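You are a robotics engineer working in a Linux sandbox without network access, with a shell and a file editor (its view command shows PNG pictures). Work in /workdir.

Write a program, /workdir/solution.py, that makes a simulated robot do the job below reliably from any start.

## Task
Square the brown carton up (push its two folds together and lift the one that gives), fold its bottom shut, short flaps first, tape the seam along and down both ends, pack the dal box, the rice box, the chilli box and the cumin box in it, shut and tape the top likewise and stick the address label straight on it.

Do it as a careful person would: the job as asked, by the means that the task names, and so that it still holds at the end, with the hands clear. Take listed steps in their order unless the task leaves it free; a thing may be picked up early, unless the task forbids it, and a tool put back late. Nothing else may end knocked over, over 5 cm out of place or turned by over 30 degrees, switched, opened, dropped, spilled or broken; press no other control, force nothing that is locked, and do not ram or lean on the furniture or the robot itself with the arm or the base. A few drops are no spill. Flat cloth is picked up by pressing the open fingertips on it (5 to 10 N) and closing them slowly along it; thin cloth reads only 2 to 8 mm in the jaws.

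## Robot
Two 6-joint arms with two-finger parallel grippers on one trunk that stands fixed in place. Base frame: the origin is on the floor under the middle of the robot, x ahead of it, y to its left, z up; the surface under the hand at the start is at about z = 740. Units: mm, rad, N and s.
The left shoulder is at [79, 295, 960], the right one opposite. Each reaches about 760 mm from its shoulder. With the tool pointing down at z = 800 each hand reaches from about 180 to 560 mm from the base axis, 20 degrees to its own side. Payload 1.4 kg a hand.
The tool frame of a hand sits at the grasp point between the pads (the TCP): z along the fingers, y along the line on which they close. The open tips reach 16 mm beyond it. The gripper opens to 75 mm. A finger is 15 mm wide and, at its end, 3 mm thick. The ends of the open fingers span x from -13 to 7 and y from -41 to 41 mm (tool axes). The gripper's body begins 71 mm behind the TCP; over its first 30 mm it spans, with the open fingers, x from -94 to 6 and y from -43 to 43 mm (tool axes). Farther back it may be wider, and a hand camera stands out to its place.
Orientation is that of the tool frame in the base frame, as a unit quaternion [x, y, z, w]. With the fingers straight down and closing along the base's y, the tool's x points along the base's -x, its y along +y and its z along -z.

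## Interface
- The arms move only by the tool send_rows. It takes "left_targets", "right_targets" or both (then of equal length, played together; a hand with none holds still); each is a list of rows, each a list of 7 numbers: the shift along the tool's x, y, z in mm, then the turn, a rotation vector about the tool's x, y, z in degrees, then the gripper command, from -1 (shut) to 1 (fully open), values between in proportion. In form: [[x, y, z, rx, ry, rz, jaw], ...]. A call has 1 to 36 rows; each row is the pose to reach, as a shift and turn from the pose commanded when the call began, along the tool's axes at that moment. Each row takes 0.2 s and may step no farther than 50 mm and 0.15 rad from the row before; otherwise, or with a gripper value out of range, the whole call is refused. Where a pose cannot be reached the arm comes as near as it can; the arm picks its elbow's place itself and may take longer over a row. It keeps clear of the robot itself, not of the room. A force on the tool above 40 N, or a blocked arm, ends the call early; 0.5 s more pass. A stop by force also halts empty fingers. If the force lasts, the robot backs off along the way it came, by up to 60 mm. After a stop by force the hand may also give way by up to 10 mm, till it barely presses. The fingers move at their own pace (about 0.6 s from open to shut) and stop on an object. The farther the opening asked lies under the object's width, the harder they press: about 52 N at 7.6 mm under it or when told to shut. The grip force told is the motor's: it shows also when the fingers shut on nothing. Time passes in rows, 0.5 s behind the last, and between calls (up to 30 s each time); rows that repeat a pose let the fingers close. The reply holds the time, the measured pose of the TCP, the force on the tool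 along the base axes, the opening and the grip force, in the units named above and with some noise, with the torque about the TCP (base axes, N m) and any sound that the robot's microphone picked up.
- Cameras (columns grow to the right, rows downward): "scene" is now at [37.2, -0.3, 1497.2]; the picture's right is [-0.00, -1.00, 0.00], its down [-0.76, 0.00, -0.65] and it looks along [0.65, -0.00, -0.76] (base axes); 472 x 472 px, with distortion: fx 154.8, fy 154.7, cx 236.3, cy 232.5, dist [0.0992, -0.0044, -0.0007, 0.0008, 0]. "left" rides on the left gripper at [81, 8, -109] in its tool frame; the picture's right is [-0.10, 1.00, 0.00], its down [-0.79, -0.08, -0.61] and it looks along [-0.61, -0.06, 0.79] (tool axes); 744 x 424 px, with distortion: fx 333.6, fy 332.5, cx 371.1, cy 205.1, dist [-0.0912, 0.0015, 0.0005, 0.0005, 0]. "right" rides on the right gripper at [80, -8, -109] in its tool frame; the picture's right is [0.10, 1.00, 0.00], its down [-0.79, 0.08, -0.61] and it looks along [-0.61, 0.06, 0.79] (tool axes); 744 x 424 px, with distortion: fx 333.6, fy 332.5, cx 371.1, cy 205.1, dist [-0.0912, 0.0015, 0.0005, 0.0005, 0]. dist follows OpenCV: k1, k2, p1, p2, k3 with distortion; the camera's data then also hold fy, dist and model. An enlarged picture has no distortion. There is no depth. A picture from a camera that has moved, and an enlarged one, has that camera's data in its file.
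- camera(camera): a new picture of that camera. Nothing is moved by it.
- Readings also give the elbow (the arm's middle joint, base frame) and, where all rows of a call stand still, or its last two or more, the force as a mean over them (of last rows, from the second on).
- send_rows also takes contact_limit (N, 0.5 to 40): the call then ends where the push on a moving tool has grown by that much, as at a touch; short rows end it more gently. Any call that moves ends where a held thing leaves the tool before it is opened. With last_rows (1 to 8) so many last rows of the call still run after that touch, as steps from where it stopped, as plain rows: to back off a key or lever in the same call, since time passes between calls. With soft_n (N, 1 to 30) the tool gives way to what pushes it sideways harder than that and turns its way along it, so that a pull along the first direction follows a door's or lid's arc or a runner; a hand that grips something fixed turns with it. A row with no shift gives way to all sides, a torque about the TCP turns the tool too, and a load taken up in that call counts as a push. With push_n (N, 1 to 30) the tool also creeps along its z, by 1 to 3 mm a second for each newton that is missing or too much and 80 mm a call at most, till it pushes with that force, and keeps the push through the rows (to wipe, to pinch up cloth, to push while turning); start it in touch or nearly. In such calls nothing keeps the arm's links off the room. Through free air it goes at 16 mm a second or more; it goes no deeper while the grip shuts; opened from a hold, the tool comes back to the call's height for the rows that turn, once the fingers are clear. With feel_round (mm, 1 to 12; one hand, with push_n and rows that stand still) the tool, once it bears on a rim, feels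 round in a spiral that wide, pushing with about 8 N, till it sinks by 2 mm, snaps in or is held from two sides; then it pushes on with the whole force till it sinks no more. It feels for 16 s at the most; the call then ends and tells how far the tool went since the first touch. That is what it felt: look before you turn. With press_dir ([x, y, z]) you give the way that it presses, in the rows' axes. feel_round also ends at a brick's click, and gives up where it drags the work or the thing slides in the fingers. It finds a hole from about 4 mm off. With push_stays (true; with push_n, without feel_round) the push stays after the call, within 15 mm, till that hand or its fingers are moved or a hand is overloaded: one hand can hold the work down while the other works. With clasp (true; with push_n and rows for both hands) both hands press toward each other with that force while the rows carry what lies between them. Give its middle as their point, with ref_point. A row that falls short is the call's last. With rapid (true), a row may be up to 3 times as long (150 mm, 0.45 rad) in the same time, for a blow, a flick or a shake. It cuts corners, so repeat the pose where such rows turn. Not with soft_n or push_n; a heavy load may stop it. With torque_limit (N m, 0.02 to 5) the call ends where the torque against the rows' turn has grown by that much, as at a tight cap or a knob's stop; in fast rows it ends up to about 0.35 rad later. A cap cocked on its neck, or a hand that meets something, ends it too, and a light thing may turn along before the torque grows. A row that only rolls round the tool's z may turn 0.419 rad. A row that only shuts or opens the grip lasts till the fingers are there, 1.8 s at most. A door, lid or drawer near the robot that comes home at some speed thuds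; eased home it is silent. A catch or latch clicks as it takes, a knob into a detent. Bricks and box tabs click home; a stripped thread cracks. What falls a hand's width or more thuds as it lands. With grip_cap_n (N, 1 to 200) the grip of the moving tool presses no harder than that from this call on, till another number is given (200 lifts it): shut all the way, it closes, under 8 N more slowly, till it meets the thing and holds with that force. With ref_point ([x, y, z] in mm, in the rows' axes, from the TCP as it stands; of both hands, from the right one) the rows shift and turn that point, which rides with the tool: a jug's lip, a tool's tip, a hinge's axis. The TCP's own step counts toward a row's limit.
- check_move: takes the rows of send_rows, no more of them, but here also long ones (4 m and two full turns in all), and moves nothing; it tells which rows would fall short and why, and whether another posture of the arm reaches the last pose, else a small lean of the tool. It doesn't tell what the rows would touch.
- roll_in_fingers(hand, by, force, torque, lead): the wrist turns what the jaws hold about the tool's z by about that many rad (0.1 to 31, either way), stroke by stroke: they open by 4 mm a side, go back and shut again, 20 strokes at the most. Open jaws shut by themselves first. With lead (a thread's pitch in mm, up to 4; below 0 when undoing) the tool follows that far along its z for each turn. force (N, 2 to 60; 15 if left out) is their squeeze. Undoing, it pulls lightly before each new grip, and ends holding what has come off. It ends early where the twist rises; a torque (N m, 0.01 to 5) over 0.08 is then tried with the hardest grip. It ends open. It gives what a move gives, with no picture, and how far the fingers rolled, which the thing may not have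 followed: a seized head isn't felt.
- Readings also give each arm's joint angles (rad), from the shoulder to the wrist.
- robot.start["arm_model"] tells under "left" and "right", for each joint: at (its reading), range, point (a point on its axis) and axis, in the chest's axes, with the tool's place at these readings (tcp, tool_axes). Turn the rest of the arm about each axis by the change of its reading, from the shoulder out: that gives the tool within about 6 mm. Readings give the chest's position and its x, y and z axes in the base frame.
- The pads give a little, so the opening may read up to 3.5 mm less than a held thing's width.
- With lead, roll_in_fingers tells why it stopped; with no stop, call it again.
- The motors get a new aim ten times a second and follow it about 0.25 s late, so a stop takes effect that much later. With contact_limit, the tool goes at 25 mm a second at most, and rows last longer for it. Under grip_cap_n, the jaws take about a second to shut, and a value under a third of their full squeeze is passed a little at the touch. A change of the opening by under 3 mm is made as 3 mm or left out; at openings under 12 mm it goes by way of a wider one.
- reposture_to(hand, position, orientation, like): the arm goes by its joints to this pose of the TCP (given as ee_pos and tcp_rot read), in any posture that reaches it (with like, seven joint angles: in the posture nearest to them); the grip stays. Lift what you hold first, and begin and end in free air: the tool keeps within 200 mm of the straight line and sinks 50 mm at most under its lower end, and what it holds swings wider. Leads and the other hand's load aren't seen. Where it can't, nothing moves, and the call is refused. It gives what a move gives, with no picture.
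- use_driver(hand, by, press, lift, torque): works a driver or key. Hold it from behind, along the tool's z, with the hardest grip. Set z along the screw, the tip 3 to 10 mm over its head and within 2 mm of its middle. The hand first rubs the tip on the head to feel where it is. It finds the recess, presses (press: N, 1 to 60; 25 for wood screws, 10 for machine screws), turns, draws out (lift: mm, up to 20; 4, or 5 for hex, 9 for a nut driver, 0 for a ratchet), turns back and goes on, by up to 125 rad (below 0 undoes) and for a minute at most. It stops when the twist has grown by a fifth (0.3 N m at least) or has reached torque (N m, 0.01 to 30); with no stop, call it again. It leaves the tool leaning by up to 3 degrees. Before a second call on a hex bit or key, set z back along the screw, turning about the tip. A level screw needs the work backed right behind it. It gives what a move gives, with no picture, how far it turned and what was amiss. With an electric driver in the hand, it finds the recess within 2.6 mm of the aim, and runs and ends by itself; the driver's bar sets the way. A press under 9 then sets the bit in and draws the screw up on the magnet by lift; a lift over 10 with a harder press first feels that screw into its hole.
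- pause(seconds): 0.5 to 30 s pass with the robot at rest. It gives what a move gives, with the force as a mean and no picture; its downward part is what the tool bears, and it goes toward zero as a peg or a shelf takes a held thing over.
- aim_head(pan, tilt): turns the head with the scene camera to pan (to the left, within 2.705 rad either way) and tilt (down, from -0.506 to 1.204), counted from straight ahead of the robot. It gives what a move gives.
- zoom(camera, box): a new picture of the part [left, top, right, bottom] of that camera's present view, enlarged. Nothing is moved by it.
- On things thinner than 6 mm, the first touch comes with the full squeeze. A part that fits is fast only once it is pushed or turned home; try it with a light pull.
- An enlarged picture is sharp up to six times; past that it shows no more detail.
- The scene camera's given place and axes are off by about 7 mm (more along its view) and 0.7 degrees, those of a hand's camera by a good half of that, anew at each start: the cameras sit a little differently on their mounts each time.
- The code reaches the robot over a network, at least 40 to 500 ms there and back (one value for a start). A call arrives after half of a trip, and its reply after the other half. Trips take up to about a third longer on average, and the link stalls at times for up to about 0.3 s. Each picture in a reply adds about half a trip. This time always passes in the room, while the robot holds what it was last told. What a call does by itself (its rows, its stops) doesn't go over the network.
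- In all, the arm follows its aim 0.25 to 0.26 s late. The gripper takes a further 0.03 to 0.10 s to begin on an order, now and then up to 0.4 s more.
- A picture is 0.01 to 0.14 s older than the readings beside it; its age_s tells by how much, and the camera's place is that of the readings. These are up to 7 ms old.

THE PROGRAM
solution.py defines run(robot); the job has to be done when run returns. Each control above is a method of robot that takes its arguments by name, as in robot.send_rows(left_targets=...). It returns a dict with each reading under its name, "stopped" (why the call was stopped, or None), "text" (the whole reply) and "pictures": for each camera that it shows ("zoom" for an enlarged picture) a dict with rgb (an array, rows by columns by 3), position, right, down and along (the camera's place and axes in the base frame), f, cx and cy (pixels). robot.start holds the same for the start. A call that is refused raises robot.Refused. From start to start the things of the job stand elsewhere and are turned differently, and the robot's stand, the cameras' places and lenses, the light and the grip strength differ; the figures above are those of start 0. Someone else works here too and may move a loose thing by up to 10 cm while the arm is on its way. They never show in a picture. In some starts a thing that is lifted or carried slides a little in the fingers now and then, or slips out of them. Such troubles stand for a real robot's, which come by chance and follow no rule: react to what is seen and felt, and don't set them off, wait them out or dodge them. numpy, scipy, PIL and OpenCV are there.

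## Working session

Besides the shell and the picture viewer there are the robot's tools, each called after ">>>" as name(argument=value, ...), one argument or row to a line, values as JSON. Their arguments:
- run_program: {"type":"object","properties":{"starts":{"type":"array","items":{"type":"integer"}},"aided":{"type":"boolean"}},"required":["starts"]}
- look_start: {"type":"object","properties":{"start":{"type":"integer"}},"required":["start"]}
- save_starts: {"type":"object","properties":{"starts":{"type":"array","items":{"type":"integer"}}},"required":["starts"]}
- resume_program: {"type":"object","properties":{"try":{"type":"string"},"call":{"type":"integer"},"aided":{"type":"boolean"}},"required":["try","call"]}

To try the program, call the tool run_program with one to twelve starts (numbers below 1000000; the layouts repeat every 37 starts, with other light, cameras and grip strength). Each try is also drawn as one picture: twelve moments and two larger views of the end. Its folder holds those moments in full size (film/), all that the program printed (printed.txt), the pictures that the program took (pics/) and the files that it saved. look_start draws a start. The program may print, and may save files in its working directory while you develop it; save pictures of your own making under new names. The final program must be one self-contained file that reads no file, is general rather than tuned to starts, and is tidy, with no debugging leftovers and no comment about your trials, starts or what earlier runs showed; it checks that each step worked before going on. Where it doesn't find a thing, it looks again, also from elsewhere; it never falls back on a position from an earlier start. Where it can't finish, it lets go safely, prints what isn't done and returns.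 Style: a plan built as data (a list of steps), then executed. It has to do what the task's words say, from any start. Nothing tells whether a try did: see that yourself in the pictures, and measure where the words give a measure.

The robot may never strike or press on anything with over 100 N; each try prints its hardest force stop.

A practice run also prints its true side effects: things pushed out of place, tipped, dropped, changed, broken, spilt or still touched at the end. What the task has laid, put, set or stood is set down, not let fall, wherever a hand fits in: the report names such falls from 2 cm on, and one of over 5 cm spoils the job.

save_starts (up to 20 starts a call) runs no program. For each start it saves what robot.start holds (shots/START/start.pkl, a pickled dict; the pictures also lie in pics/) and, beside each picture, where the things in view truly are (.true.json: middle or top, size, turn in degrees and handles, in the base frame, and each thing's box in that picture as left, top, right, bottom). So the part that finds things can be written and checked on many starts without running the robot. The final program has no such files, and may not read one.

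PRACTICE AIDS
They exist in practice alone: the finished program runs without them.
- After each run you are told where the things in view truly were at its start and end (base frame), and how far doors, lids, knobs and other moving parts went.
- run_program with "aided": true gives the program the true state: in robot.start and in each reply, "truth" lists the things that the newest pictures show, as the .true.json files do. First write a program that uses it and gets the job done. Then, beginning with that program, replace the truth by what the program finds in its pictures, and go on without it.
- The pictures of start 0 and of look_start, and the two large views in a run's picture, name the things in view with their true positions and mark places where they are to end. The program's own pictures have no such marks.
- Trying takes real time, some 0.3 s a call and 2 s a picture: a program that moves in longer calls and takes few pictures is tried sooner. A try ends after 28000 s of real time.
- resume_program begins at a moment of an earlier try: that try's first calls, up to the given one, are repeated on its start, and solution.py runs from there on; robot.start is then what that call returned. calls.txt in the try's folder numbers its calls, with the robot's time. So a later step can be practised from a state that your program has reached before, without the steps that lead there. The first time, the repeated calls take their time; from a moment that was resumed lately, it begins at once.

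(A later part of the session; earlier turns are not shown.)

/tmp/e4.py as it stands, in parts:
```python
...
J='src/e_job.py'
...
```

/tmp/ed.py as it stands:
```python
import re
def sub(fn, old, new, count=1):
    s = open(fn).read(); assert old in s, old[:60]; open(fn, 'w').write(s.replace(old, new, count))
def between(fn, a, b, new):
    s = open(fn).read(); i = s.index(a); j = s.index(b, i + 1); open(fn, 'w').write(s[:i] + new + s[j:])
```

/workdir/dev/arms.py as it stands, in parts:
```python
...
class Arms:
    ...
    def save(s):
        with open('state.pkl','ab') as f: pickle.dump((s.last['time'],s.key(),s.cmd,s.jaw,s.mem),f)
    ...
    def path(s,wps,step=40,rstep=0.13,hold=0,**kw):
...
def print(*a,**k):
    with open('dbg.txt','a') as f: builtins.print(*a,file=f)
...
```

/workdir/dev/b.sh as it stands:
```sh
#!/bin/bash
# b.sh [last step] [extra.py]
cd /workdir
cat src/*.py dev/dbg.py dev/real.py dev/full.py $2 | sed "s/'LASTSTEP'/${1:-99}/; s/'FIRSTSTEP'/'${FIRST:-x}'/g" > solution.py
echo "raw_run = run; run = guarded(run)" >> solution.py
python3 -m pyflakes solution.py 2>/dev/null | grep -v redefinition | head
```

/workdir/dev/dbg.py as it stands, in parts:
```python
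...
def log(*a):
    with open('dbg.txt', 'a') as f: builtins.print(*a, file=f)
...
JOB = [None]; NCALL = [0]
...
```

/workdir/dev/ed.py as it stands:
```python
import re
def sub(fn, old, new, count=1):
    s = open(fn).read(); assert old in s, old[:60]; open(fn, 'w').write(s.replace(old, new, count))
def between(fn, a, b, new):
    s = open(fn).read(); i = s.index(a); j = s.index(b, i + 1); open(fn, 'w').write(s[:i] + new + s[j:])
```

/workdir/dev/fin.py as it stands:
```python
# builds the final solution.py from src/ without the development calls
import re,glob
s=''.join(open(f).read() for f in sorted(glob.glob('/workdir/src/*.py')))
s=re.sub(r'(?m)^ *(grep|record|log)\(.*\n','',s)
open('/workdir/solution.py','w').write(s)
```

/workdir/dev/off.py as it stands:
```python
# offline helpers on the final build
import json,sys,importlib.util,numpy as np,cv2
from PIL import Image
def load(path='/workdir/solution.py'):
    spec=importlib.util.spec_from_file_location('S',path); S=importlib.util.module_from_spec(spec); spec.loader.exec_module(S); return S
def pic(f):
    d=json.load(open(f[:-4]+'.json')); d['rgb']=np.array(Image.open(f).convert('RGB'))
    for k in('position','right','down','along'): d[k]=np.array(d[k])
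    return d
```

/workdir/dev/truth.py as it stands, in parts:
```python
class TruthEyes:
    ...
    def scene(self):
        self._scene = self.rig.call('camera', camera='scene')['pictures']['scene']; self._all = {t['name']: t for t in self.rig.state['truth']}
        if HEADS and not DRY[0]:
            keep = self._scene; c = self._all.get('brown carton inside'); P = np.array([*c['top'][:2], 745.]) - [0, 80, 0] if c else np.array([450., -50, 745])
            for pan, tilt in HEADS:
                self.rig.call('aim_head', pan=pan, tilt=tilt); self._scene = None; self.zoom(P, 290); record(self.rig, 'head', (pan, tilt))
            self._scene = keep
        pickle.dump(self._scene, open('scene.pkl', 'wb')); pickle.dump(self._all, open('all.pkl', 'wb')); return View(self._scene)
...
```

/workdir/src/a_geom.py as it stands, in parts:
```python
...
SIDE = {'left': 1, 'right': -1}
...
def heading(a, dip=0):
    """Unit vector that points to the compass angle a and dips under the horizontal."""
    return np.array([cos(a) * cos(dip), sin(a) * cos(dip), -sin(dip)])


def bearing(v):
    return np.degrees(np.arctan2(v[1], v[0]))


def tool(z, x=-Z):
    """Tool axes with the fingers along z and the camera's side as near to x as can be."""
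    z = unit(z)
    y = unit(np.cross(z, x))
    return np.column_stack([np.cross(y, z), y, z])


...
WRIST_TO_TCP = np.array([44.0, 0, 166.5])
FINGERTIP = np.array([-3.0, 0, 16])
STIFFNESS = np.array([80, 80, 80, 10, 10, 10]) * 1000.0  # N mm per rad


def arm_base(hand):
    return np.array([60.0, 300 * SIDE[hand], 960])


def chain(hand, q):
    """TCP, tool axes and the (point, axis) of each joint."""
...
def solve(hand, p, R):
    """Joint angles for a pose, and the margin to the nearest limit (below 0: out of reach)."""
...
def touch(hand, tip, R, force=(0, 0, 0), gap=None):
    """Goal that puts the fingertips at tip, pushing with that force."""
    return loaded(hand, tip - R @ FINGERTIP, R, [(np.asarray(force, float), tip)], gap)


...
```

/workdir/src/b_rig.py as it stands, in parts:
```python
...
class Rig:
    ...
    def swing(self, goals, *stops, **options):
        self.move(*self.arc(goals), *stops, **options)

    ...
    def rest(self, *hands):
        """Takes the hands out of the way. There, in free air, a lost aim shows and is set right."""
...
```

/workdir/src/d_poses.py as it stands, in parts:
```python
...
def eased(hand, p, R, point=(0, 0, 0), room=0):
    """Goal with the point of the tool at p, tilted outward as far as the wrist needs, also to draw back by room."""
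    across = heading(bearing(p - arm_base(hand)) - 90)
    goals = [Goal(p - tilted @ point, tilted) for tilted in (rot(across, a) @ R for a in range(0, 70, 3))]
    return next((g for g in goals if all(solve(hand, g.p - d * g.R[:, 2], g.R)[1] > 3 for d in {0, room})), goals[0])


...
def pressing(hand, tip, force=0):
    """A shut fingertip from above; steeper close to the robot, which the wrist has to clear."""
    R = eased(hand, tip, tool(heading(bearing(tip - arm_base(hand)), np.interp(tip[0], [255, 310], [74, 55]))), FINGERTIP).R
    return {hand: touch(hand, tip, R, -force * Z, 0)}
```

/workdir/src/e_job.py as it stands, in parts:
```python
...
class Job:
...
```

```bash
cd /workdir && sed -n 186,232p src/d_poses.py && sed -n 164,272p src/e_job.py && grep -n "pressing(" src/*.py | cut -c1-110
```

```text
    R, half = gripping(place, grip), box.height / 2
    middle = R.T @ (-grip.shift * heading(place.yaw + grip.turn) - (half - 13) * Z)
    clear_of_robot = rot(Y, np.interp(place.x - (R @ (middle + WRIST_TO_TCP))[0], [205, 245], [24, 0]))
    p, R, _ = eased('left', place.at(z=TABLE + half + lift), clear_of_robot @ rot(place.e, cant) @ R, middle, 45 * (lift < 20))
    return {'left': Goal(p - back * R[:, 2], R, gap)}


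def over_slot(c, box, lift, across=1, along=1):
    """The left hand with a box over its place in the carton, or that part of the way there from the carton's middle.

    It leans away from the long flap."""
    s, t, shift, lean = SLOTS[box.name]
    return on_box(c.moved(s * along, t * across), box, Grip(0, shift, lean), lift + 10, cant=-9 * np.sign(t))


def peering(p):
    """The left hand's camera at p, with what lies under it in view beyond the fingers."""
    arm = bearing(p - arm_base('left'))
    R = tool(heading(arm, 60) + 0.35 * heading(arm + 90), heading(arm + 90) - 0.2 * heading(arm))
    return {'left': eased('left', p, R, (81, 8, -109))._replace(gap=75)}


def facing_end(c, z, back=0):
    """The right hand's camera at that height, with the carton's right end in view between the open fingers."""
    R = tool(heading(c.yaw - 10, 48 - back / 9))
    return {'right': Goal(c.at(-END, 0, z + back / 2) - (215 + back) * heading(c.yaw - 10) - R @ (80, -8, -109), R, 75)}


def awkward(place, box, grip):
    """By how many degrees the left hand has to depart from that grip on the box, or more where it is cramped or can't reach."""
    goals = on_box(place, box, grip)
    slant = np.degrees(np.arccos(0.9999 * goals['left'].R[:, 2] @ gripping(place, grip)[:, 2]))
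    wrist = (goals['left'].p - goals['left'].R @ WRIST_TO_TCP)[:2]
    cramp = max(0, 205 - np.hypot(*wrist - arm_base('left')[:2])) + max(0, 275 - np.hypot(*wrist))
    return slant + cramp + abs(grip.lean) / 10 + 5 * sum(max(0, 3 - margin(on_box(place, box, grip, lift))) for lift in (0, 130))


def on_label(place, s, z, gap=None, dip=20, force=0):
    """The right fingers above and below the label's end, their tips at s along it."""
    return {'right': touch('right', place.at(s, 0, z), tool(heading(place.yaw, dip), -place.f), -force * Z, gap)}


def pressing(hand, tip, force=0):
    """A shut fingertip from above; steeper close to the robot, which the wrist has to clear."""
    R = eased(hand, tip, tool(heading(bearing(tip - arm_base(hand)), np.interp(tip[0], [255, 310], [74, 55]))), FINGERTIP).R
    return {hand: touch(hand, tip, R, -force * Z, 0)}
    def lost(self, name):
        self.eyes.fallen.add(name)
        self.free_hand('left')

    def find_box(self, name):
        for attempt in range(3):
            at, box = self.eyes.box(name, self.boxes[name])
            self.boxes[name] = at
            if box.height < box.length:
                return at, box
            way = np.sign(self.eyes.edges.lack(at.moved(-90), POINT, 200) - self.eyes.edges.lack(at.moved(90), POINT, 200) + 0.1)
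            self.drag('left', at.at(5 * way, 0, TABLE + box.height), 80 * way * at.e, 3.5)
        raise Trouble('could not lay the %s box down' % name)

    def take_box(self, name, grips, handicap):
        """Takes the box by the handiest of the grips. Returns the box as it lies and that grip."""
        rig, tried = self.rig, []
        for attempt in range(5):
            at, box = self.find_box(name)
            grip = min(grips, key=lambda g: awkward(at, box, g) + handicap(box, g) + 10 * tried.count(g))
            tried.append(grip)
            rig.swing(on_box(at, box, grip, 130, 75), on_box(at, box, grip, 15, back=45), hold=3)
            seen, near = self.eyes.box_below(name, at)
            if seen and seen.distance(at) < 35 and abs(seen.yaw - at.yaw) < 20 and near.height < near.length:
                self.boxes[name] = seen
                rig.move(on_box(seen, near, grip, back=45), on_box(seen, near, grip), step=15, hold=2)
                rig.jaws('left', 0, hold=5, grip_cap_n=SQUEEZE[name])
                if BOXES[name][1] - 8 < rig.gap('left') < 70:
                    self.loads['left'] = lambda: self.set_box(near, grip, seen)
                    return near, grip
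                rig.jaws('left', 75)
                rig.move(on_box(seen, near, grip, back=45))
            rig.move(on_box(at, box, grip, 130))
            rig.rest('left')
        raise Trouble('could not take the %s box' % name)

    def carry(self, *stops, **options):
        self.rig.move(*stops, **options)
        if self.rig.gap('left') < 25:
            raise Slipped('the box is not in the fingers')

    def set_box(self, box, grip, to):
        rig = self.rig
        rig.swing(on_box(to, box, grip, 100), on_box(to, box, grip, 25))
        self.carry(on_box(to, box, grip), step=10, hold=1)
        rig.jaws('left', 75)
        del self.loads['left']
        rig.move(on_box(to, box, grip, back=45), on_box(to, box, grip, 130))
        self.boxes[box.name] = to
        rig.rest('left')

    def move_box(self, name, to):
        way = lambda box, grip: min((awkward(p, box, grip), p) for p in (to, to.moved(turn=180)))
        box, grip = self.take_box(name, CARRYING_GRIPS, lambda box, grip: way(box, grip)[0])
        self.carry(on_box(self.boxes[name], box, grip, 100), step=25)
        self.set_box(box, grip, way(box, grip)[1])

    def pack(self, name):
        """Brings the box where it can be gripped for its slot, puts it in and sees that it is there."""
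        grips, moves = packing_grips(name), 0
        for attempt in range(7):
            c = self.centre('open', FACE['top'] - 35)
            at, box = self.find_box(name)
            try:
                if moves < 2 and min(awkward(at, box, g) for g in grips) > 14:
                    self.move_box(name, self.free_place(name, Room(covered(c, patch(-240, 240, -190, 190)))))
                    moves += 1
                    continue
                packed = self.put_in(*self.take_box(name, grips, lambda box, grip: 0))
            except Slipped:
                self.lost(name)
                packed = self.eyes.packed(name, c)
            self.rig.rest('left')
            if packed:
                del self.boxes[name]
                return
        raise Trouble('the %s box is not in the carton' % name)

    def put_in(self, box, grip):
        """The hand is wider than the box, so it goes down between the flaps before it goes aside to the box's row.

        Tells whether the box went in; if it meets something at every place tried, it is set back on the table."""
        rig, at = self.rig, self.boxes[box.name]
        beside = lambda lift: on_box(self.carton.moved(265), box, grip._replace(turn=0), lift)
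        self.carry(on_box(at, box, grip, 50), on_box(at, box, grip, 120), step=25)
        rig.swing(beside(125), beside(255))
        c, width = self.look('open'), rig.gap('left')
        over = lambda *how: over_slot(c, box, *how)
        rig.swing(over(250, 0.3, 0.65), over(200, 0.3, 0.65), hold=1)
        self.carry(over(160, 0.3, 0.65), over(110, 0.6, 0.95), step=15)
        for across, along in ((0.9, 1), (0.55, 0.9), (1.3, 1), (0.9, 1.15)):
            rig.move(over(95, across, along), over(42, across, along), step=12, hold=2)
            grep(self, 'half')
            if rig.lag('left')[2] > -13:
                break
            rig.move(over(95, across, along), step=15)
        else:
            rig.move(over(160, 0.3, 0.65), over(250, 0.3, 0.65), step=20)
            rig.swing(beside(255), beside(125))
            self.set_box(box, grip, at)
            return False
        across = max(across, 1.15)
        self.carry(over(25, across), over(0, across), step=8, hold=2)
        grep(self, 'in')
        rig.jaws('left', min(75, width + 11))
        del self.loads['left']
        rig.move(over(40, across), over(70, across), over(130, 0.5, 0.75), over(200, 0.3, 0.65), step=20)
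        return True

src/d_poses.py:228:def pressing(hand, tip, force=0):
src/e_job.py:158:        rig.swing(pressing(hand, top + 110 * Z), pressing(hand, top + 25 * Z))
src/e_job.py:159:        rig.move(pressing(hand, top), pressing(hand, top, force), step=8, hold=1)
src/e_job.py:160:        rig.move(*[pressing(hand, top + k * way, force) for k in (0.3, 0.6, 1)], step=12, hol
src/e_job.py:161:        rig.move(pressing(hand, top + way), pressing(hand, top + way + 110 * Z), step=20)
src/e_job.py:368:        on = lambda c, z, force=0: {**pressing('left', c.at(60, 0, z), force), **pressing('ri
src/e_job.py:887:        rig.swing(pressing('left', to.at(60, 0, top + 70)), pressing('left', to.at(25, 0, top
src/e_job.py:888:        rig.move(pressing('left', to.at(25, 0, top), 5), step=8, hold=2)
src/e_job.py:894:            rig.move(*[pressing('left', to.at(s, t, top + z), force) for t in (-22, 22) for z
src/e_job.py:895:        rig.move(pressing('left', to.at(60, 0, top + 70)))
```

```bash
cd /workdir && python3 - <<'EOF'
exec(open('dev/ed.py').read())
between('src/d_poses.py', 'def pressing(', 'XXXX', '') if False else None
s=open('src/d_poses.py').read()
i=s.index('def pressing(')
s=s[:i]+'''def pressing(hand, tip, force=0):
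    """A shut fingertip from above; close to the robot, which the wrist has to clear, steeper and more from the side."""
    arm = bearing(tip - arm_base(hand))
    turns = [eased(hand, tip, tool(heading(arm + aside * np.sign(arm), 55 + aside / 2)), FINGERTIP).R for aside in range(0, 61, 3)]
    wrist = lambda R: min(238, (tip - R @ (FINGERTIP + WRIST_TO_TCP))[0])
    return {hand: touch(hand, tip, max(turns, key=wrist), -force * Z, 0)}
'''
open('src/d_poses.py','w').write(s)
EOF
python3 dev/fin.py; python3 - <<'EOF'
import sys,time; sys.path.insert(0,'dev')
from off import *
S=load()
t=time.time()
for h,ys in (('right',(-60,-130,-200,-280,-400,-500)),('left',(0,100,160,250,400))):
    for y in ys:
        o=[]
        for x in (230,260,300,340,380):
            g=S.pressing(h,np.array([x,y,753.]),6)[h]; q,m=S.solve(h,g.p,g.R); J=S.chain(h,q)[2]
            o.append('w%3.0f f%3.0f,%3.0f m%2.0f d%2.0f'%(J[4][0][0],J[3][0][0],J[3][0][2],m,np.degrees(np.arcsin(-g.R[2,2]))))
        print(h,'%4d'%y,' | '.join(o))
print((time.time()-t)/55)
EOF
```

```text
right  -60 w228 f220,1005 m40 d77 | w234 f216,993 m30 d67 | w242 f217,980 m28 d61 | w278 f251,978 m35 d61 | w315 f286,976 m43 d62
right -130 w227 f221,1008 m30 d79 | w236 f217,999 m22 d69 | w234 f205,982 m17 d61 | w271 f240,980 m25 d61 | w308 f277,978 m33 d61
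right -200 w229 f223,1009 m22 d81 | w232 f213,1002 m15 d70 | w231 f199,986 m11 d62 | w264 f230,982 m18 d61 | w302 f268,980 m27 d61
right -280 w236 f232,1010 m18 d84 | w235 f217,1006 m14 d73 | w230 f197,989 m 8 d63 | w259 f224,982 m14 d61 | w299 f263,981 m23 d61
right -400 w229 f223,1009 m22 d81 | w232 f213,1002 m15 d70 | w231 f199,986 m11 d62 | w264 f230,982 m18 d61 | w302 f268,980 m27 d61
right -500 w227 f220,1007 m34 d78 | w235 f216,997 m25 d68 | w238 f210,981 m21 d61 | w274 f245,979 m29 d61 | w311 f281,978 m37 d62
left    0 w229 f222,1002 m51 d76 | w235 f218,989 m40 d66 | w249 f227,977 m39 d62 | w284 f260,976 m45 d62 | w320 f295,974 m53 d62
left  100 w227 f220,1007 m34 d78 | w235 f216,997 m25 d68 | w238 f210,981 m21 d61 | w274 f245,979 m29 d61 | w311 f281,978 m37 d62
left  160 w227 f222,1009 m26 d80 | w232 f212,1000 m18 d69 | w230 f199,982 m13 d61 | w267 f236,981 m21 d61 | w305 f273,979 m30 d61
left  250 w234 f231,1009 m20 d85 | w232 f213,1004 m13 d71 | w232 f200,989 m 9 d63 | w260 f225,982 m15 d61 | w300 f265,980 m24 d61
left  400 w229 f223,1009 m22 d81 | w232 f213,1002 m15 d70 | w231 f199,986 m11 d62 | w264 f230,982 m18 d61 | w302 f268,980 m27 d61
0.009884829954667525
```

```bash
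cd /workdir && grep -n "^def tool" -A9 src/a_geom.py && cat > dev/x5.py <<'EOF'
def run(robot):
    job = Job(robot); JOB[0] = job; rig = job.rig
    rig.rest()
    h = 'right'
    rig.swing(pressing(h, np.array([380, -200, 900.])))
    out = []
    for y in (-130, -280):
      for dip in (55, 70, 85):
        for aside in (0, 30, 60):
          row = ''
          for x in range(220, 381, 10):
            tip = np.array([x, y, 748.]); arm = bearing(tip - arm_base(h))
            R = tool(heading(arm + aside, dip)); p = tip - R @ FINGERTIP
            p0, R0, _ = rig.aim[h]
            rows = [[*map(float, R0.T @ (q - p0)), *map(float, Rotation.from_matrix(R0.T @ R).as_rotvec(degrees=True)), -1.0] for q in (p + [100, 0, 0], p)]
            t = robot.check_move(right_targets=rows)['text']
            k = 'B' if 'meet' in t else 'r' if 'short' in t else '.'
            if k == 'B' and not out: log(t)
            row += k; out.append((x, y, dip, aside, k))
          log(y, dip, aside, row)
    log(t)
    pickle.dump(out, open('chk.pkl', 'wb'))
EOF
dev/b.sh 99 dev/x5.py
```

```text
49:def tool(z, x=-Z):
50-    """Tool axes with the fingers along z and the camera's side as near to x as can be."""
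51-    z = unit(z)
52-    y = unit(np.cross(z, x))
53-    return np.column_stack([np.cross(y, z), y, z])
54-
55-
56-class Place(namedtuple('Place', 'x y yaw')):
57-    """A thing's place on the table; e runs along it, f across it."""
58-
```

>>> run_program(
  starts=[131],
  aided=true,
)

```text
start 131: the program ran to its end; ended at 22 s after 309 calls; force stops 0; side effects: none; picture: runs/122_start131/film.png
truly, at the start (base frame, mm): dal box middle [292.0, 272.0, 773.0], turned -93.0 degrees; brown carton inside top [385.0, 90.0, 828.0], turned -122.0 degrees; rice box middle [362.0, 409.0, 773.0], turned 165.0 degrees; chilli box middle [222.0, 157.0, 770.0], turned 97.0 degrees; cumin box middle [649.0, 225.0, 770.0], turned 166.0 degrees; address label middle [647.0, -373.0, 815.0], turned -84.0 degrees; brown carton back bottom flap middle [253.0, -28.0, 752.0], turned to 0.0 degrees (shut 90.0, open 0.0); brown carton back wall middle [332.0, -78.0, 752.0], turned to 178.0 degrees (shut 90.0, open 0.0); brown carton left bottom flap middle [365.0, 144.0, 749.0], turned to 0.0 degrees (shut 90.0, open 0.0); brown carton back top flap middle [412.0, -127.0, 752.0], turned to 0.0 degrees (shut 90.0, open 0.0); brown carton front bottom flap middle [343.0, 116.0, 742.0], turned to 0.0 degrees (shut 90.0, open 0.0); brown carton left wall middle [441.0, 96.0, 749.0], turned to 2.0 degrees (shut 90.0, open 0.0); brown carton front top flap middle [502.0, 17.0, 742.0], turned to 0.0 degrees (shut 90.0, open 0.0); brown carton left top flap middle [517.0, 49.0, 749.0], turned to 0.0 degrees (shut 90.0, open 0.0)
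truly, at the end (base frame, mm): dal box middle [292.0, 272.0, 773.0], turned -93.0 degrees; brown carton inside top [385.0, 90.0, 828.0], turned -122.0 degrees; rice box middle [362.0, 409.0, 773.0], turned 165.0 degrees; chilli box middle [222.0, 157.0, 770.0], turned 97.0 degrees; cumin box middle [649.0, 225.0, 770.0], turned 166.0 degrees; address label middle [647.0, -373.0, 815.0], turned -84.0 degrees; brown carton right top flap middle [390.0, -155.0, 745.0], turned to -0.0 degrees (shut 90.0, open 0.0); brown carton back top flap middle [412.0, -127.0, 752.0], turned to 0.0 degrees (shut 90.0, open 0.0); brown carton right wall middle [314.0, -108.0, 745.0], turned to 2.0 degrees (shut 90.0, open 0.0); brown carton back wall middle [332.0, -78.0, 752.0], turned to 178.0 degrees (shut 90.0, open 0.0); brown carton back bottom flap middle [253.0, -28.0, 752.0], turned to 0.0 degrees (shut 90.0, open 0.0); brown carton front top flap middle [502.0, 17.0, 742.0], turned to 0.0 degrees (shut 90.0, open 0.0); red tape gun middle [409.0, -480.0, 769.0], turned -6.0 degrees; brown carton left top flap middle [517.0, 49.0, 749.0], turned to 0.0 degrees (shut 90.0, open 0.0); brown carton left wall middle [441.0, 96.0, 749.0], turned to 2.0 degrees (shut 90.0, open 0.0); brown carton front bottom flap middle [343.0, 116.0, 742.0], turned to 0.0 degrees (shut 90.0, open 0.0)
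truly, parts that move: brown carton back bottom flap turns from 90 (shut) to 0 (open) degrees: 0 at the start, 0 to 0 on the way, 0 at the end; brown carton back wall turns from 90 (shut) to 0 (open) degrees: 178 at the start, 178 to 178 on the way, 178 at the end; brown carton left bottom flap turns from 90 (shut) to 0 (open) degrees: 0 at the start, 0 to 0 on the way, 0 at the end; brown carton back top flap turns from 90 (shut) to 0 (open) degrees: 0 at the start, 0 to 0 on the way, 0 at the end; brown carton front bottom flap turns from 90 (shut) to 0 (open) degrees: 0 at the start, 0 to 0 on the way, 0 at the end; brown carton left wall turns from 90 (shut) to 0 (open) degrees: 2 at the start, 2 to 2 on the way, 2 at the end; brown carton front top flap turns from 90 (shut) to 0 (open) degrees: 0 at the start, 0 to 0 on the way, 0 at the end; brown carton left top flap turns from 90 (shut) to 0 (open) degrees: 0 at the start, 0 to 0 on the way, 0 at the end
```

```bash
cd /workdir && cat runs/122_start131/dbg.txt | cut -c1-420 | head -60
```

```text
right hand would fall short: row 2 (row 2: the arm would meet the robot's body; short by 58.0 mm and 0.0 rad; no clear posture reaches the last pose from here)
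-130 55 0 BBBBBBBB.........
-130 55 30 .................
-130 55 60 .................
-130 70 0 BBBBBB...........
-130 70 30 .................
-130 70 60 .................
-130 85 0 .................
-130 85 30 .................
-130 85 60 B................
-280 55 0 BBBBBBBBBBB......
-280 55 30 BBBBBBBB.........
-280 55 60 B................
-280 70 0 BBBBBBBBB........
-280 70 30 BBBBBBB..........
-280 70 60 .................
-280 85 0 .BB..............
-280 85 30 .................
-280 85 60 .................
every row is in reach
```

```bash
cd /workdir && python3 - <<'EOF'
import sys,pickle; sys.path.insert(0,'dev')
from off import *
S=load()
D=pickle.load(open('runs/122_start131/chk.pkl','rb'))
import itertools
for (y,dip,aside),rows in itertools.groupby(D,key=lambda d:d[1:4]):
    rows=list(rows); b=[r[0] for r in rows if r[4]=='B']
    x=max(b)+5 if b else 220
    tip=np.array([x,y,748.]); R=S.tool(S.heading(S.bearing(tip-S.arm_base('right'))+aside,dip)); p=tip-R@S.FINGERTIP
    q,m=S.solve('right',p,R); J=S.chain('right',q)[2]
    print(y,dip,aside,'limit' if b else 'free ',x,'cam',(p+R@[80,-8,-109]).round(),'wrist',J[4][0].round(),'fore',J[3][0].round(),round(m))
EOF
```

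```text
-130 55 0 limit 295 cam [ 187. -218.  803.] wrist [ 237. -172.  921.] fore [ 203. -197.  982.] 17
-130 55 30 free  220 cam [ 196. -268.  803.] wrist [ 204. -199.  921.] fore [ 176. -219.  986.] 9
-130 55 60 free  220 cam [ 268. -261.  803.] wrist [ 240. -198.  921.] fore [ 231. -204.  994.] 22
-130 70 0 limit 275 cam [ 185. -211.  837.] wrist [ 256. -145.  934.] fore [ 236. -160. 1003.] 29
-130 70 30 free  220 cam [ 200. -249.  837.] wrist [ 215. -153.  934.] fore [ 199. -168. 1004.] 21
-130 70 60 free  220 cam [ 262. -243.  837.] wrist [ 227. -153.  934.] fore [ 219. -160. 1007.] 26
-130 85 0 free  220 cam [ 162. -204.  865.] wrist [ 237. -112.  933.] fore [ 233. -117. 1007.] 36
-130 85 30 free  220 cam [ 206. -223.  865.] wrist [ 226. -106.  933.] fore [ 222. -110. 1007.] 35
-130 85 60 limit 225 cam [ 258. -218.  865.] wrist [ 218. -106.  933.] fore [ 216. -109. 1007.] 34
-280 55 0 limit 325 cam [ 186. -298.  803.] wrist [ 254. -285.  921.] fore [ 212. -289.  982.] 11
-280 55 30 limit 295 cam [ 185. -366.  803.] wrist [ 237. -321.  921.] fore [ 203. -317.  986.] 9
-280 55 60 limit 225 cam [ 178. -412.  803.] wrist [ 197. -345.  921.] fore [ 193. -344.  995.] 9
-280 70 0 limit 305 cam [ 185. -298.  837.] wrist [ 281. -282.  934.] fore [ 256. -284. 1003.] 22
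-280 70 30 limit 285 cam [ 191. -356.  837.] wrist [ 265. -294.  934.] fore [ 244. -294. 1004.] 20
-280 70 60 free  220 cam [ 180. -394.  837.] wrist [ 211. -302.  934.] fore [ 201. -302. 1007.] 10
-280 85 0 limit 245 cam [ 153. -298.  865.] wrist [ 270. -277.  933.] fore [ 263. -278. 1007.] 24
-280 85 30 free  220 cam [ 150. -343.  865.] wrist [ 240. -265.  933.] fore [ 234. -266. 1007.] 18
-280 85 60 free  220 cam [ 191. -369.  865.] wrist [ 230. -257.  933.] fore [ 226. -258. 1007.] 17
```

```bash
cd /workdir && grep -n "\-109" src/*.py | cut -c1-150; python3 - <<'EOF'
s=open('src/d_poses.py').read()
i=s.index('def pressing(')
s=s[:i]+'''def pressing(hand, tip, force=0):
    """A shut fingertip from above; close to the robot, which the hand's camera has to clear, steeper and more from the side."""
    arm = bearing(tip - arm_base(hand))
    turns = [eased(hand, tip, tool(heading(arm + aside * np.sign(arm), 55 + aside / 3)), FINGERTIP).R for aside in range(0, 76, 3)]
    return {hand: touch(hand, tip, max(turns, key=lambda R: min(220, (tip + R @ (CAMERA[hand] - FINGERTIP))[0])), -force * Z, 0)}
'''
s=s.replace("eased('left', p, R, (81, 8, -109))","eased('left', p, R, CAMERA['left'])").replace("R @ (80, -8, -109)","R @ CAMERA['right']")
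open('src/d_poses.py','w').write(s)
exec(open('dev/ed.py').read())
sub('src/a_geom.py','''FINGERTIP = np.array([-3.0, 0, 16])
''','''FINGERTIP = np.array([-3.0, 0, 16])
CAMERA = {h: np.array([80.5, 8 * s, -109]) for h, s in SIDE.items()}
''')
EOF
python3 dev/fin.py; python3 - <<'EOF'
import sys,time; sys.path.insert(0,'dev')
from off import *
S=load()
t=time.time()
for h,ys in (('right',(-60,-130,-200,-280,-400)),('left',(0,160,250,400))):
    for y in ys:
        o=[]
        for x in (230,260,300,340,380):
            g=S.pressing(h,np.array([x,y,753.]),6)[h]; q,m=S.solve(h,g.p,g.R); J=S.chain(h,q)[2]
            o.append('w%3.0f c%3.0f m%2.0f d%2.0f'%(J[4][0][0],(g.p+g.R@S.CAMERA[h])[0],m,np.degrees(np.arcsin(-g.R[2,2]))))
        print(h,'%4d'%y,' | '.join(o))
print((time.time()-t)/45)
EOF
dev/b.sh
```

```text
src/d_poses.py:205:    return {'left': eased('left', p, R, (81, 8, -109))._replace(gap=75)}
src/d_poses.py:211:    return {'right': Goal(c.at(-END, 0, z + back / 2) - (215 + back) * heading(c.yaw - 10) - R @ (80, -8, -109), R, 75)}
right  -60 w222 c217 m30 d69 | w238 c213 m30 d67 | w257 c211 m31 d64 | w278 c221 m35 d61 | w315 c254 m43 d62
right -130 w222 c217 m22 d71 | w241 c213 m23 d69 | w257 c205 m23 d65 | w271 c205 m25 d61 | w308 c240 m33 d61
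right -200 w223 c213 m17 d74 | w245 c213 m20 d71 | w265 c208 m21 d68 | w277 c205 m21 d63 | w302 c227 m27 d61
right -280 w228 c218 m16 d80 | w253 c214 m20 d76 | w276 c211 m23 d71 | w287 c207 m23 d66 | w299 c218 m23 d61
right -400 w226 c217 m20 d76 | w250 c212 m22 d73 | w273 c209 m24 d69 | w281 c202 m23 d64 | w302 c222 m27 d61
left    0 w221 c217 m40 d67 | w237 c213 m39 d65 | w254 c211 m40 d62 | w284 c234 m45 d62 | w320 c265 m53 d62
left  160 w223 c219 m20 d72 | w244 c216 m22 d70 | w262 c209 m22 d66 | w272 c203 m22 d62 | w305 c234 m30 d61
left  250 w226 c218 m16 d78 | w250 c216 m20 d74 | w271 c209 m22 d70 | w281 c203 m21 d65 | w300 c221 m24 d61
left  400 w226 c217 m20 d76 | w250 c212 m22 d73 | w273 c209 m24 d69 | w281 c202 m23 d64 | w302 c222 m27 d61
0.013297451866997613
```

```bash
cd /workdir && python3 - <<'EOF'
import glob
from PIL import Image,ImageDraw
ims=[]
for s in (124,125,126,127,128,129,130,132,133,134):
    fs=sorted(glob.glob('runs/119_start%d/pics/*_zoom.png'%s),key=lambda f:int(f.split('/')[-1].split('_')[0]))
    # the last view of the carton
    import json,numpy as np
    pick=None
    for f in fs[::-1]:
        d=json.load(open(f[:-4]+'.json')); w=Image.open(f).size[0]
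        if abs(d['cx']-w/2)<0.3*w: pick=f; break
    im=Image.open(pick).convert('RGB').resize((380,380)); ImageDraw.Draw(im).text((4,4),str(s),fill=(255,255,0)); ims.append(im)
M=Image.new('RGB',(380*5,760))
for k,im in enumerate(ims): M.paste(im,(380*(k%5),380*(k//5)))
M.save('v/a.png')
EOF
```

```text
(no output)
```

View /workdir/v/a.png

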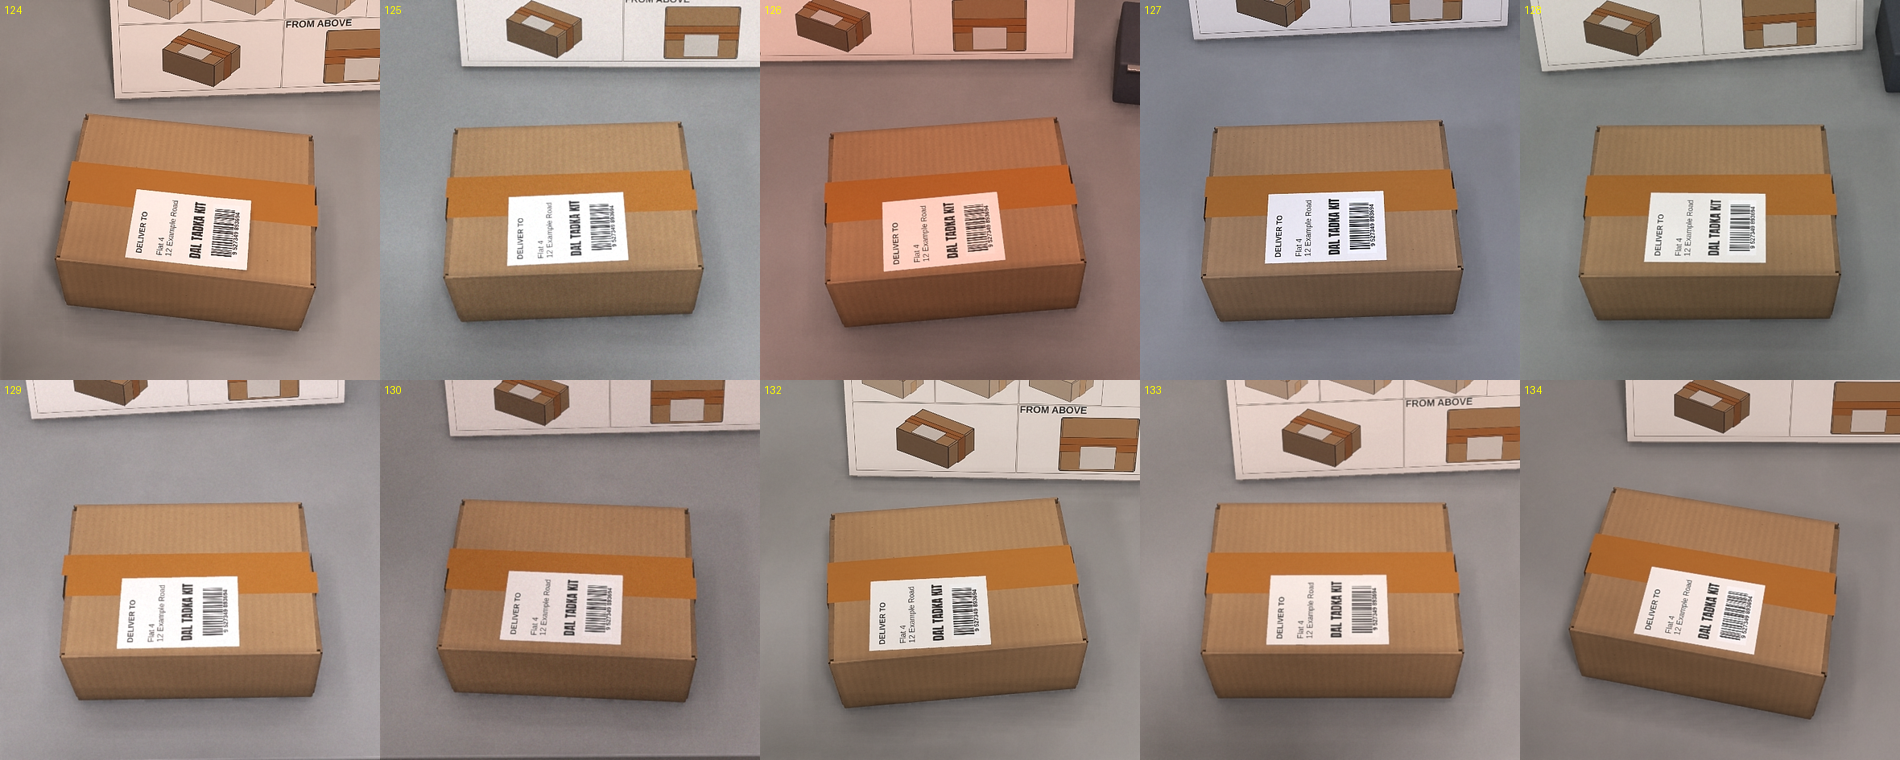

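>>> look_start(
  start=30,
)

```text
time: 0.0
left_ee_pos: [315.6, 349.2, 977.4]
left_tcp_rot: [-0.002, 1.0, 0.005, -0.001]
left_contact_force: [-0.3, 0.1, 0.3]
left_wrist_torque: [-0.03, 0.0, 0.02]
left_finger_gap: 74.9
left_grip_force: 0.0
left_joint angles: [-0.157, 0.12, 0.0, 1.71, 1.312, 1.583, -0.154]
left_elbow: [110.8, 308.0, 1221.9]
right_ee_pos: [265.9, -292.3, 1012.1]
right_tcp_rot: [0.001, 1.0, 0.001, 0.001]
right_contact_force: [0.6, 0.1, 0.3]
right_wrist_torque: [0.04, -0.02, 0.0]
right_finger_gap: 74.9
right_grip_force: 0.0
right_joint angles: [0.03, -0.08, 0.0, 1.773, 1.445, 1.569, 0.031]
right_elbow: [59.0, -300.1, 1222.9]
chest position: [0.1, -0.1, 960.0]
chest axes: [[1.0, 0.0, 0.0], [0.0, 1.0, 0.0], [0.0, 0.0, 1.0]]
head pan, tilt: [-0.609, 0.969]
pictures: runs/123_start30/pics/000_scene.png, runs/123_start30/pics/000_right.png, runs/123_start30/pics/000_left.png
```

View /workdir/runs/123_start30/pics/000_scene.png

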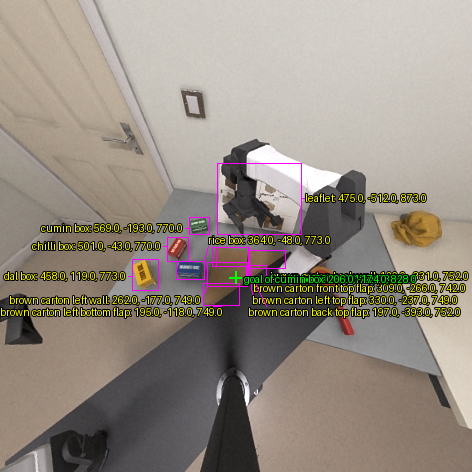

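```bash
cd /workdir && ls -d runs/*_start{30,34,67,71} shots/{30,34} 2>/dev/null; python3 - <<'EOF'
import json,glob
for s in (30,34):
    for f in glob.glob('/workdir/shots/%d/pics/*scene*.true.json'%s)+glob.glob('/workdir/shots/%d/*scene*.true.json'%s):
        d=json.load(open(f)); d=d if isinstance(d,list) else d.get('things',d)
        print(s,[(t['name'],t.get('centre',t.get('top')),t.get('yaw')) for t in d if 'flap' not in t['name'] and 'wall' not in t['name']])
EOF
cat src/bb_table.py; sed -n 157,175p src/a_geom.py
```

```text
runs/114_start67
runs/123_start30
shots/30
shots/34
30 [('brown carton', [239.0, -204.0, 742.0], -132.0), ('dal box', [458.0, 119.0, 773.0], -3.0), ('brown carton inside', [206.0, -174.0, 828.0], -132.0), ('rice box', [364.0, -48.0, 773.0], -129.0), ('chilli box', [501.0, -43.0, 770.0], 127.0), ('cumin box', [569.0, -193.0, 770.0], -109.0), ('address label', [141.0, -662.0, 815.0], -158.0), ('leaflet', [475.0, -512.0, 873.0], -136.0)]
34 [('brown carton', [246.0, -219.0, 742.0], -139.0), ('dal box', [345.0, 53.0, 773.0], -144.0), ('brown carton inside', [217.0, -185.0, 828.0], -139.0), ('rice box', [469.0, 52.0, 773.0], -147.0), ('chilli box', [620.0, -2.0, 770.0], -147.0), ('cumin box', [670.0, -202.0, 770.0], -101.0), ('address label', [233.0, -652.0, 815.0], -125.0), ('leaflet', [497.0, -480.0, 873.0], -131.0)]


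# ---------------------------------------------------------------- room on the table

def patch(s0, s1, t0, t1):
    """Points (s, t) that cover a rectangle."""
    return np.stack(np.meshgrid(*(np.linspace(a, b, 2 + int((b - a) / 25)) for a, b in ((s0, s1), (t0, t1)))), -1).reshape(-1, 2)


def cells(place, shape):
    xy = np.array(place[:2]) + shape @ [place.e[:2], place.f[:2]]
    return tuple(np.clip(np.rint((xy - GRID[0, 0, :2]) / CELL).astype(int), 0, np.array(GRID.shape[:2]) - 1).T)


def covered(place, shape):
    mask = np.zeros(GRID.shape[:2], bool)
    mask[cells(place, shape)] = True
    return hull(mask)


class Room:
    """How far each point of the table's plane is from what a mask marks."""

    def __init__(self, taken):
        self.free = CELL * (ndimage.distance_transform_edt(~taken) - ndimage.distance_transform_edt(taken))

    def lack(self, place, shape, margin):
        """By how much the shape comes nearer than the margin."""
        return max(0, margin - self.free[cells(place, shape)].min())


def table_map(view):
    """The table top, and the leaflet and label feeder on it, as masks on the grid; and the table's colour."""
    colour = view.sample(view.colour, GRID)
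    middle = colour[40:110, 80:280].reshape(-1, 3)
    middle = middle[(np.hypot(middle[:, 1], middle[:, 2]) < 0.2) & (middle[:, 0] > np.median(middle[:, 0]) - 0.4)]
    grey = np.median(middle, 0)
    light, red, green = np.moveaxis(colour - grey, -1, 0)
    near = (GRID[..., 0] > 200) & (GRID[..., 0] < 830)
    labels, _ = ndimage.label(ndimage.binary_opening(
        near & (abs(red) < 0.06) & (abs(green) < 0.05) & (light > -0.7) & (light < 0.3), iterations=3))
    top = hull((labels > 0) & (np.bincount(labels.ravel())[labels] > 1500))
    plain = ndimage.binary_erosion(top, iterations=6) & (abs(red) < 0.25) & (abs(green) < 0.1)
    fixed = ndimage.binary_closing(plain & ((light > 0.2) | (light < -0.9)), iterations=2)
    return top, ndimage.binary_opening(fixed, iterations=4), grey


GUN_SHAPE = np.vstack([patch(-98, 20, -15, 15), patch(45, 150, -79, 26), patch(180, 208, 20, 45)])
FEEDER_SHAPE = patch(-60, 70, -55, 55)
FLAT_SHAPE = patch(-290, 120, -136, 136)
PRISING_ZONE = patch(-415, 285, -140, 95)
WORK_ZONE = np.vstack([patch(-380, 352, -120, 90), patch(-150, 150, -175, 175)])
POINT = np.zeros((1, 2))


def box_shape(name):
    length, width, _ = BOXES[name]
    return patch(-length / 2, length / 2, -width / 2, width / 2)
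    """What a hand carried has left its fingers."""


# ---------------------------------------------------------------- the things

END, HALF, HEIGHT, FLAP = 122, 87, 105, 86  # the carton: half its length, half its width, its walls, its flaps
FACE = {'bottom': TABLE + HEIGHT + FLAP - 2, 'top': TABLE + HEIGHT}  # height of the side that is being shut
BOXES = {'dal': (100, 50, 66), 'rice': (100, 50, 66), 'chilli': (85, 45, 60), 'cumin': (85, 45, 60)}
Box = namedtuple('Box', 'name length width height')
```

```bash
cd /workdir && ls runs/114_start67/pics | head -40 | tr '\n' ' '; python3 - <<'EOF'
import sys,glob,pickle; sys.path.insert(0,'dev')
from off import *
S=load('final_119.py')
from PIL import ImageDraw
def top(p):
    xs=np.arange(1000,-400,-2.);ys=np.arange(600,-1200,-2.)
    G=np.stack(np.meshgrid(xs,ys,[740.],indexing='ij'),-1)[:,:,0]
    ax=np.column_stack([p['right'],p['down'],p['along']]); d=(G-p['position'])@ax
    r=d[...,:2]/np.maximum(d[...,2:],1); k=p.get('dist',[0,0]); r2=(r**2).sum(-1,keepdims=True)
    px=r*(1+k[0]*r2+k[1]*r2**2)*p['f']+[p['cx'],p['cy']]
    im=Image.fromarray(cv2.remap(np.ascontiguousarray(p['rgb']),np.float32(px),None,cv2.INTER_CUBIC)); D=ImageDraw.Draw(im)
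    P=lambda x,y:((600-y)/2,(1000-x)/2)
    for x in range(-200,1001,200): D.line([P(x,600),P(x,-1200)],fill=(0,255,255)); D.text(P(x,590),str(x),fill=(255,0,0))
    for y in range(-1000,601,200): D.line([P(1000,y),P(-400,y)],fill=(0,255,255)); D.text(P(990,y),str(y),fill=(255,0,0))
    for y in (300,-300): D.ellipse([*P(70,y+10),*P(50,y-10)],fill=(255,0,0))
    return im
ims=[top(pickle.load(open('shots/%d/start.pkl'%s,'rb'))['pictures']['scene']) for s in (30,34)]
f=sorted(glob.glob('runs/114_start67/pics/*scene.png'))
print(f)
ims+=[top(pic(x)) for x in f[1:3]]
M=Image.new('RGB',(1800,1400))
for k,im in enumerate(ims): M.paste(im,(900*(k%2),700*(k//2)))
M.save('v/a.png')
EOF
```

```text
000_left.json 000_left.png 000_right.json 000_right.png 000_scene.json 000_scene.png 005_scene.json 005_scene.png 006_zoom.json 006_zoom.png 007_zoom.json 007_zoom.png 008_zoom.json 008_zoom.png 009_zoom.json 009_zoom.png 011_scene.json 011_scene.png 012_zoom.json 012_zoom.png 014_scene.json 014_scene.png 015_zoom.json 015_zoom.png 017_scene.json 017_scene.png 018_zoom.json 018_zoom.png 020_scene.json 020_scene.png 021_zoom.json 021_zoom.png 022_zoom.json 022_zoom.png 023_zoom.json 023_zoom.png 024_zoom.json 024_zoom.png 026_scene.json 026_scene.png ['runs/114_start67/pics/000_scene.png', 'runs/114_start67/pics/005_scene.png', 'runs/114_start67/pics/011_scene.png', 'runs/114_start67/pics/014_scene.png', 'runs/114_start67/pics/017_scene.png', 'runs/114_start67/pics/020_scene.png', 'runs/114_start67/pics/026_scene.png', 'runs/114_start67/pics/031_scene.png', 'runs/114_start67/pics/033_scene.png', 'runs/114_start67/pics/038_scene.png', 'runs/114_start67/pics/042_scene.png', 'runs/114_start67/pics/047_scene.png', 'runs/114_start67/pics/052_scene.png', 'runs/114_start67/pics/055_scene.png',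 'runs/114_start67/pics/058_scene.png', 'runs/114_start67/pics/061_scene.png', 'runs/114_start67/pics/064_scene.png', 'runs/114_start67/pics/070_scene.png', 'runs/114_start67/pics/075_scene.png', 'runs/114_start67/pics/078_scene.png', 'runs/114_start67/pics/081_scene.png', 'runs/114_start67/pics/084_scene.png', 'runs/114_start67/pics/087_scene.png', 'runs/114_start67/pics/093_scene.png', 'runs/114_start67/pics/098_scene.png', 'runs/114_start67/pics/101_scene.png', 'runs/114_start67/pics/104_scene.png', 'runs/114_start67/pics/107_scene.png', 'runs/114_start67/pics/110_scene.png', 'runs/114_start67/pics/116_scene.png', 'runs/114_start67/pics/121_scene.png', 'runs/114_start67/pics/127_scene.png', 'runs/114_start67/pics/132_scene.png', 'runs/114_start67/pics/134_scene.png', 'runs/114_start67/pics/139_scene.png', 'runs/114_start67/pics/152_scene.png', 'runs/114_start67/pics/157_scene.png', 'runs/114_start67/pics/162_scene.png', 'runs/114_start67/pics/165_scene.png', 'runs/114_start67/pics/168_scene.png', 'runs/114_start67/pics/171_scene.png', 'runs/114_start67/pics/174_scene.png', 'runs/114_start67/pics/180_scene.png', 'runs/114_start67/pics/185_scene.png', 'runs/114_start67/pics/188_scene.png', 'runs/114_start67/pics/191_scene.png', 'runs/114_start67/pics/194_scene.png', 'runs/114_start67/pics/197_scene.png', 'runs/114_start67/pics/204_scene.png', 'runs/114_start67/pics/207_scene.png', 'runs/114_start67/pics/210_scene.png', 'runs/114_start67/pics/213_scene.png', 'runs/114_start67/pics/220_scene.png', 'runs/114_start67/pics/225_scene.png', 'runs/114_start67/pics/231_scene.png', 'runs/114_start67/pics/236_scene.png', 'runs/114_start67/pics/238_scene.png', 'runs/114_start67/pics/243_scene.png', 'runs/114_start67/pics/252_scene.png']
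```

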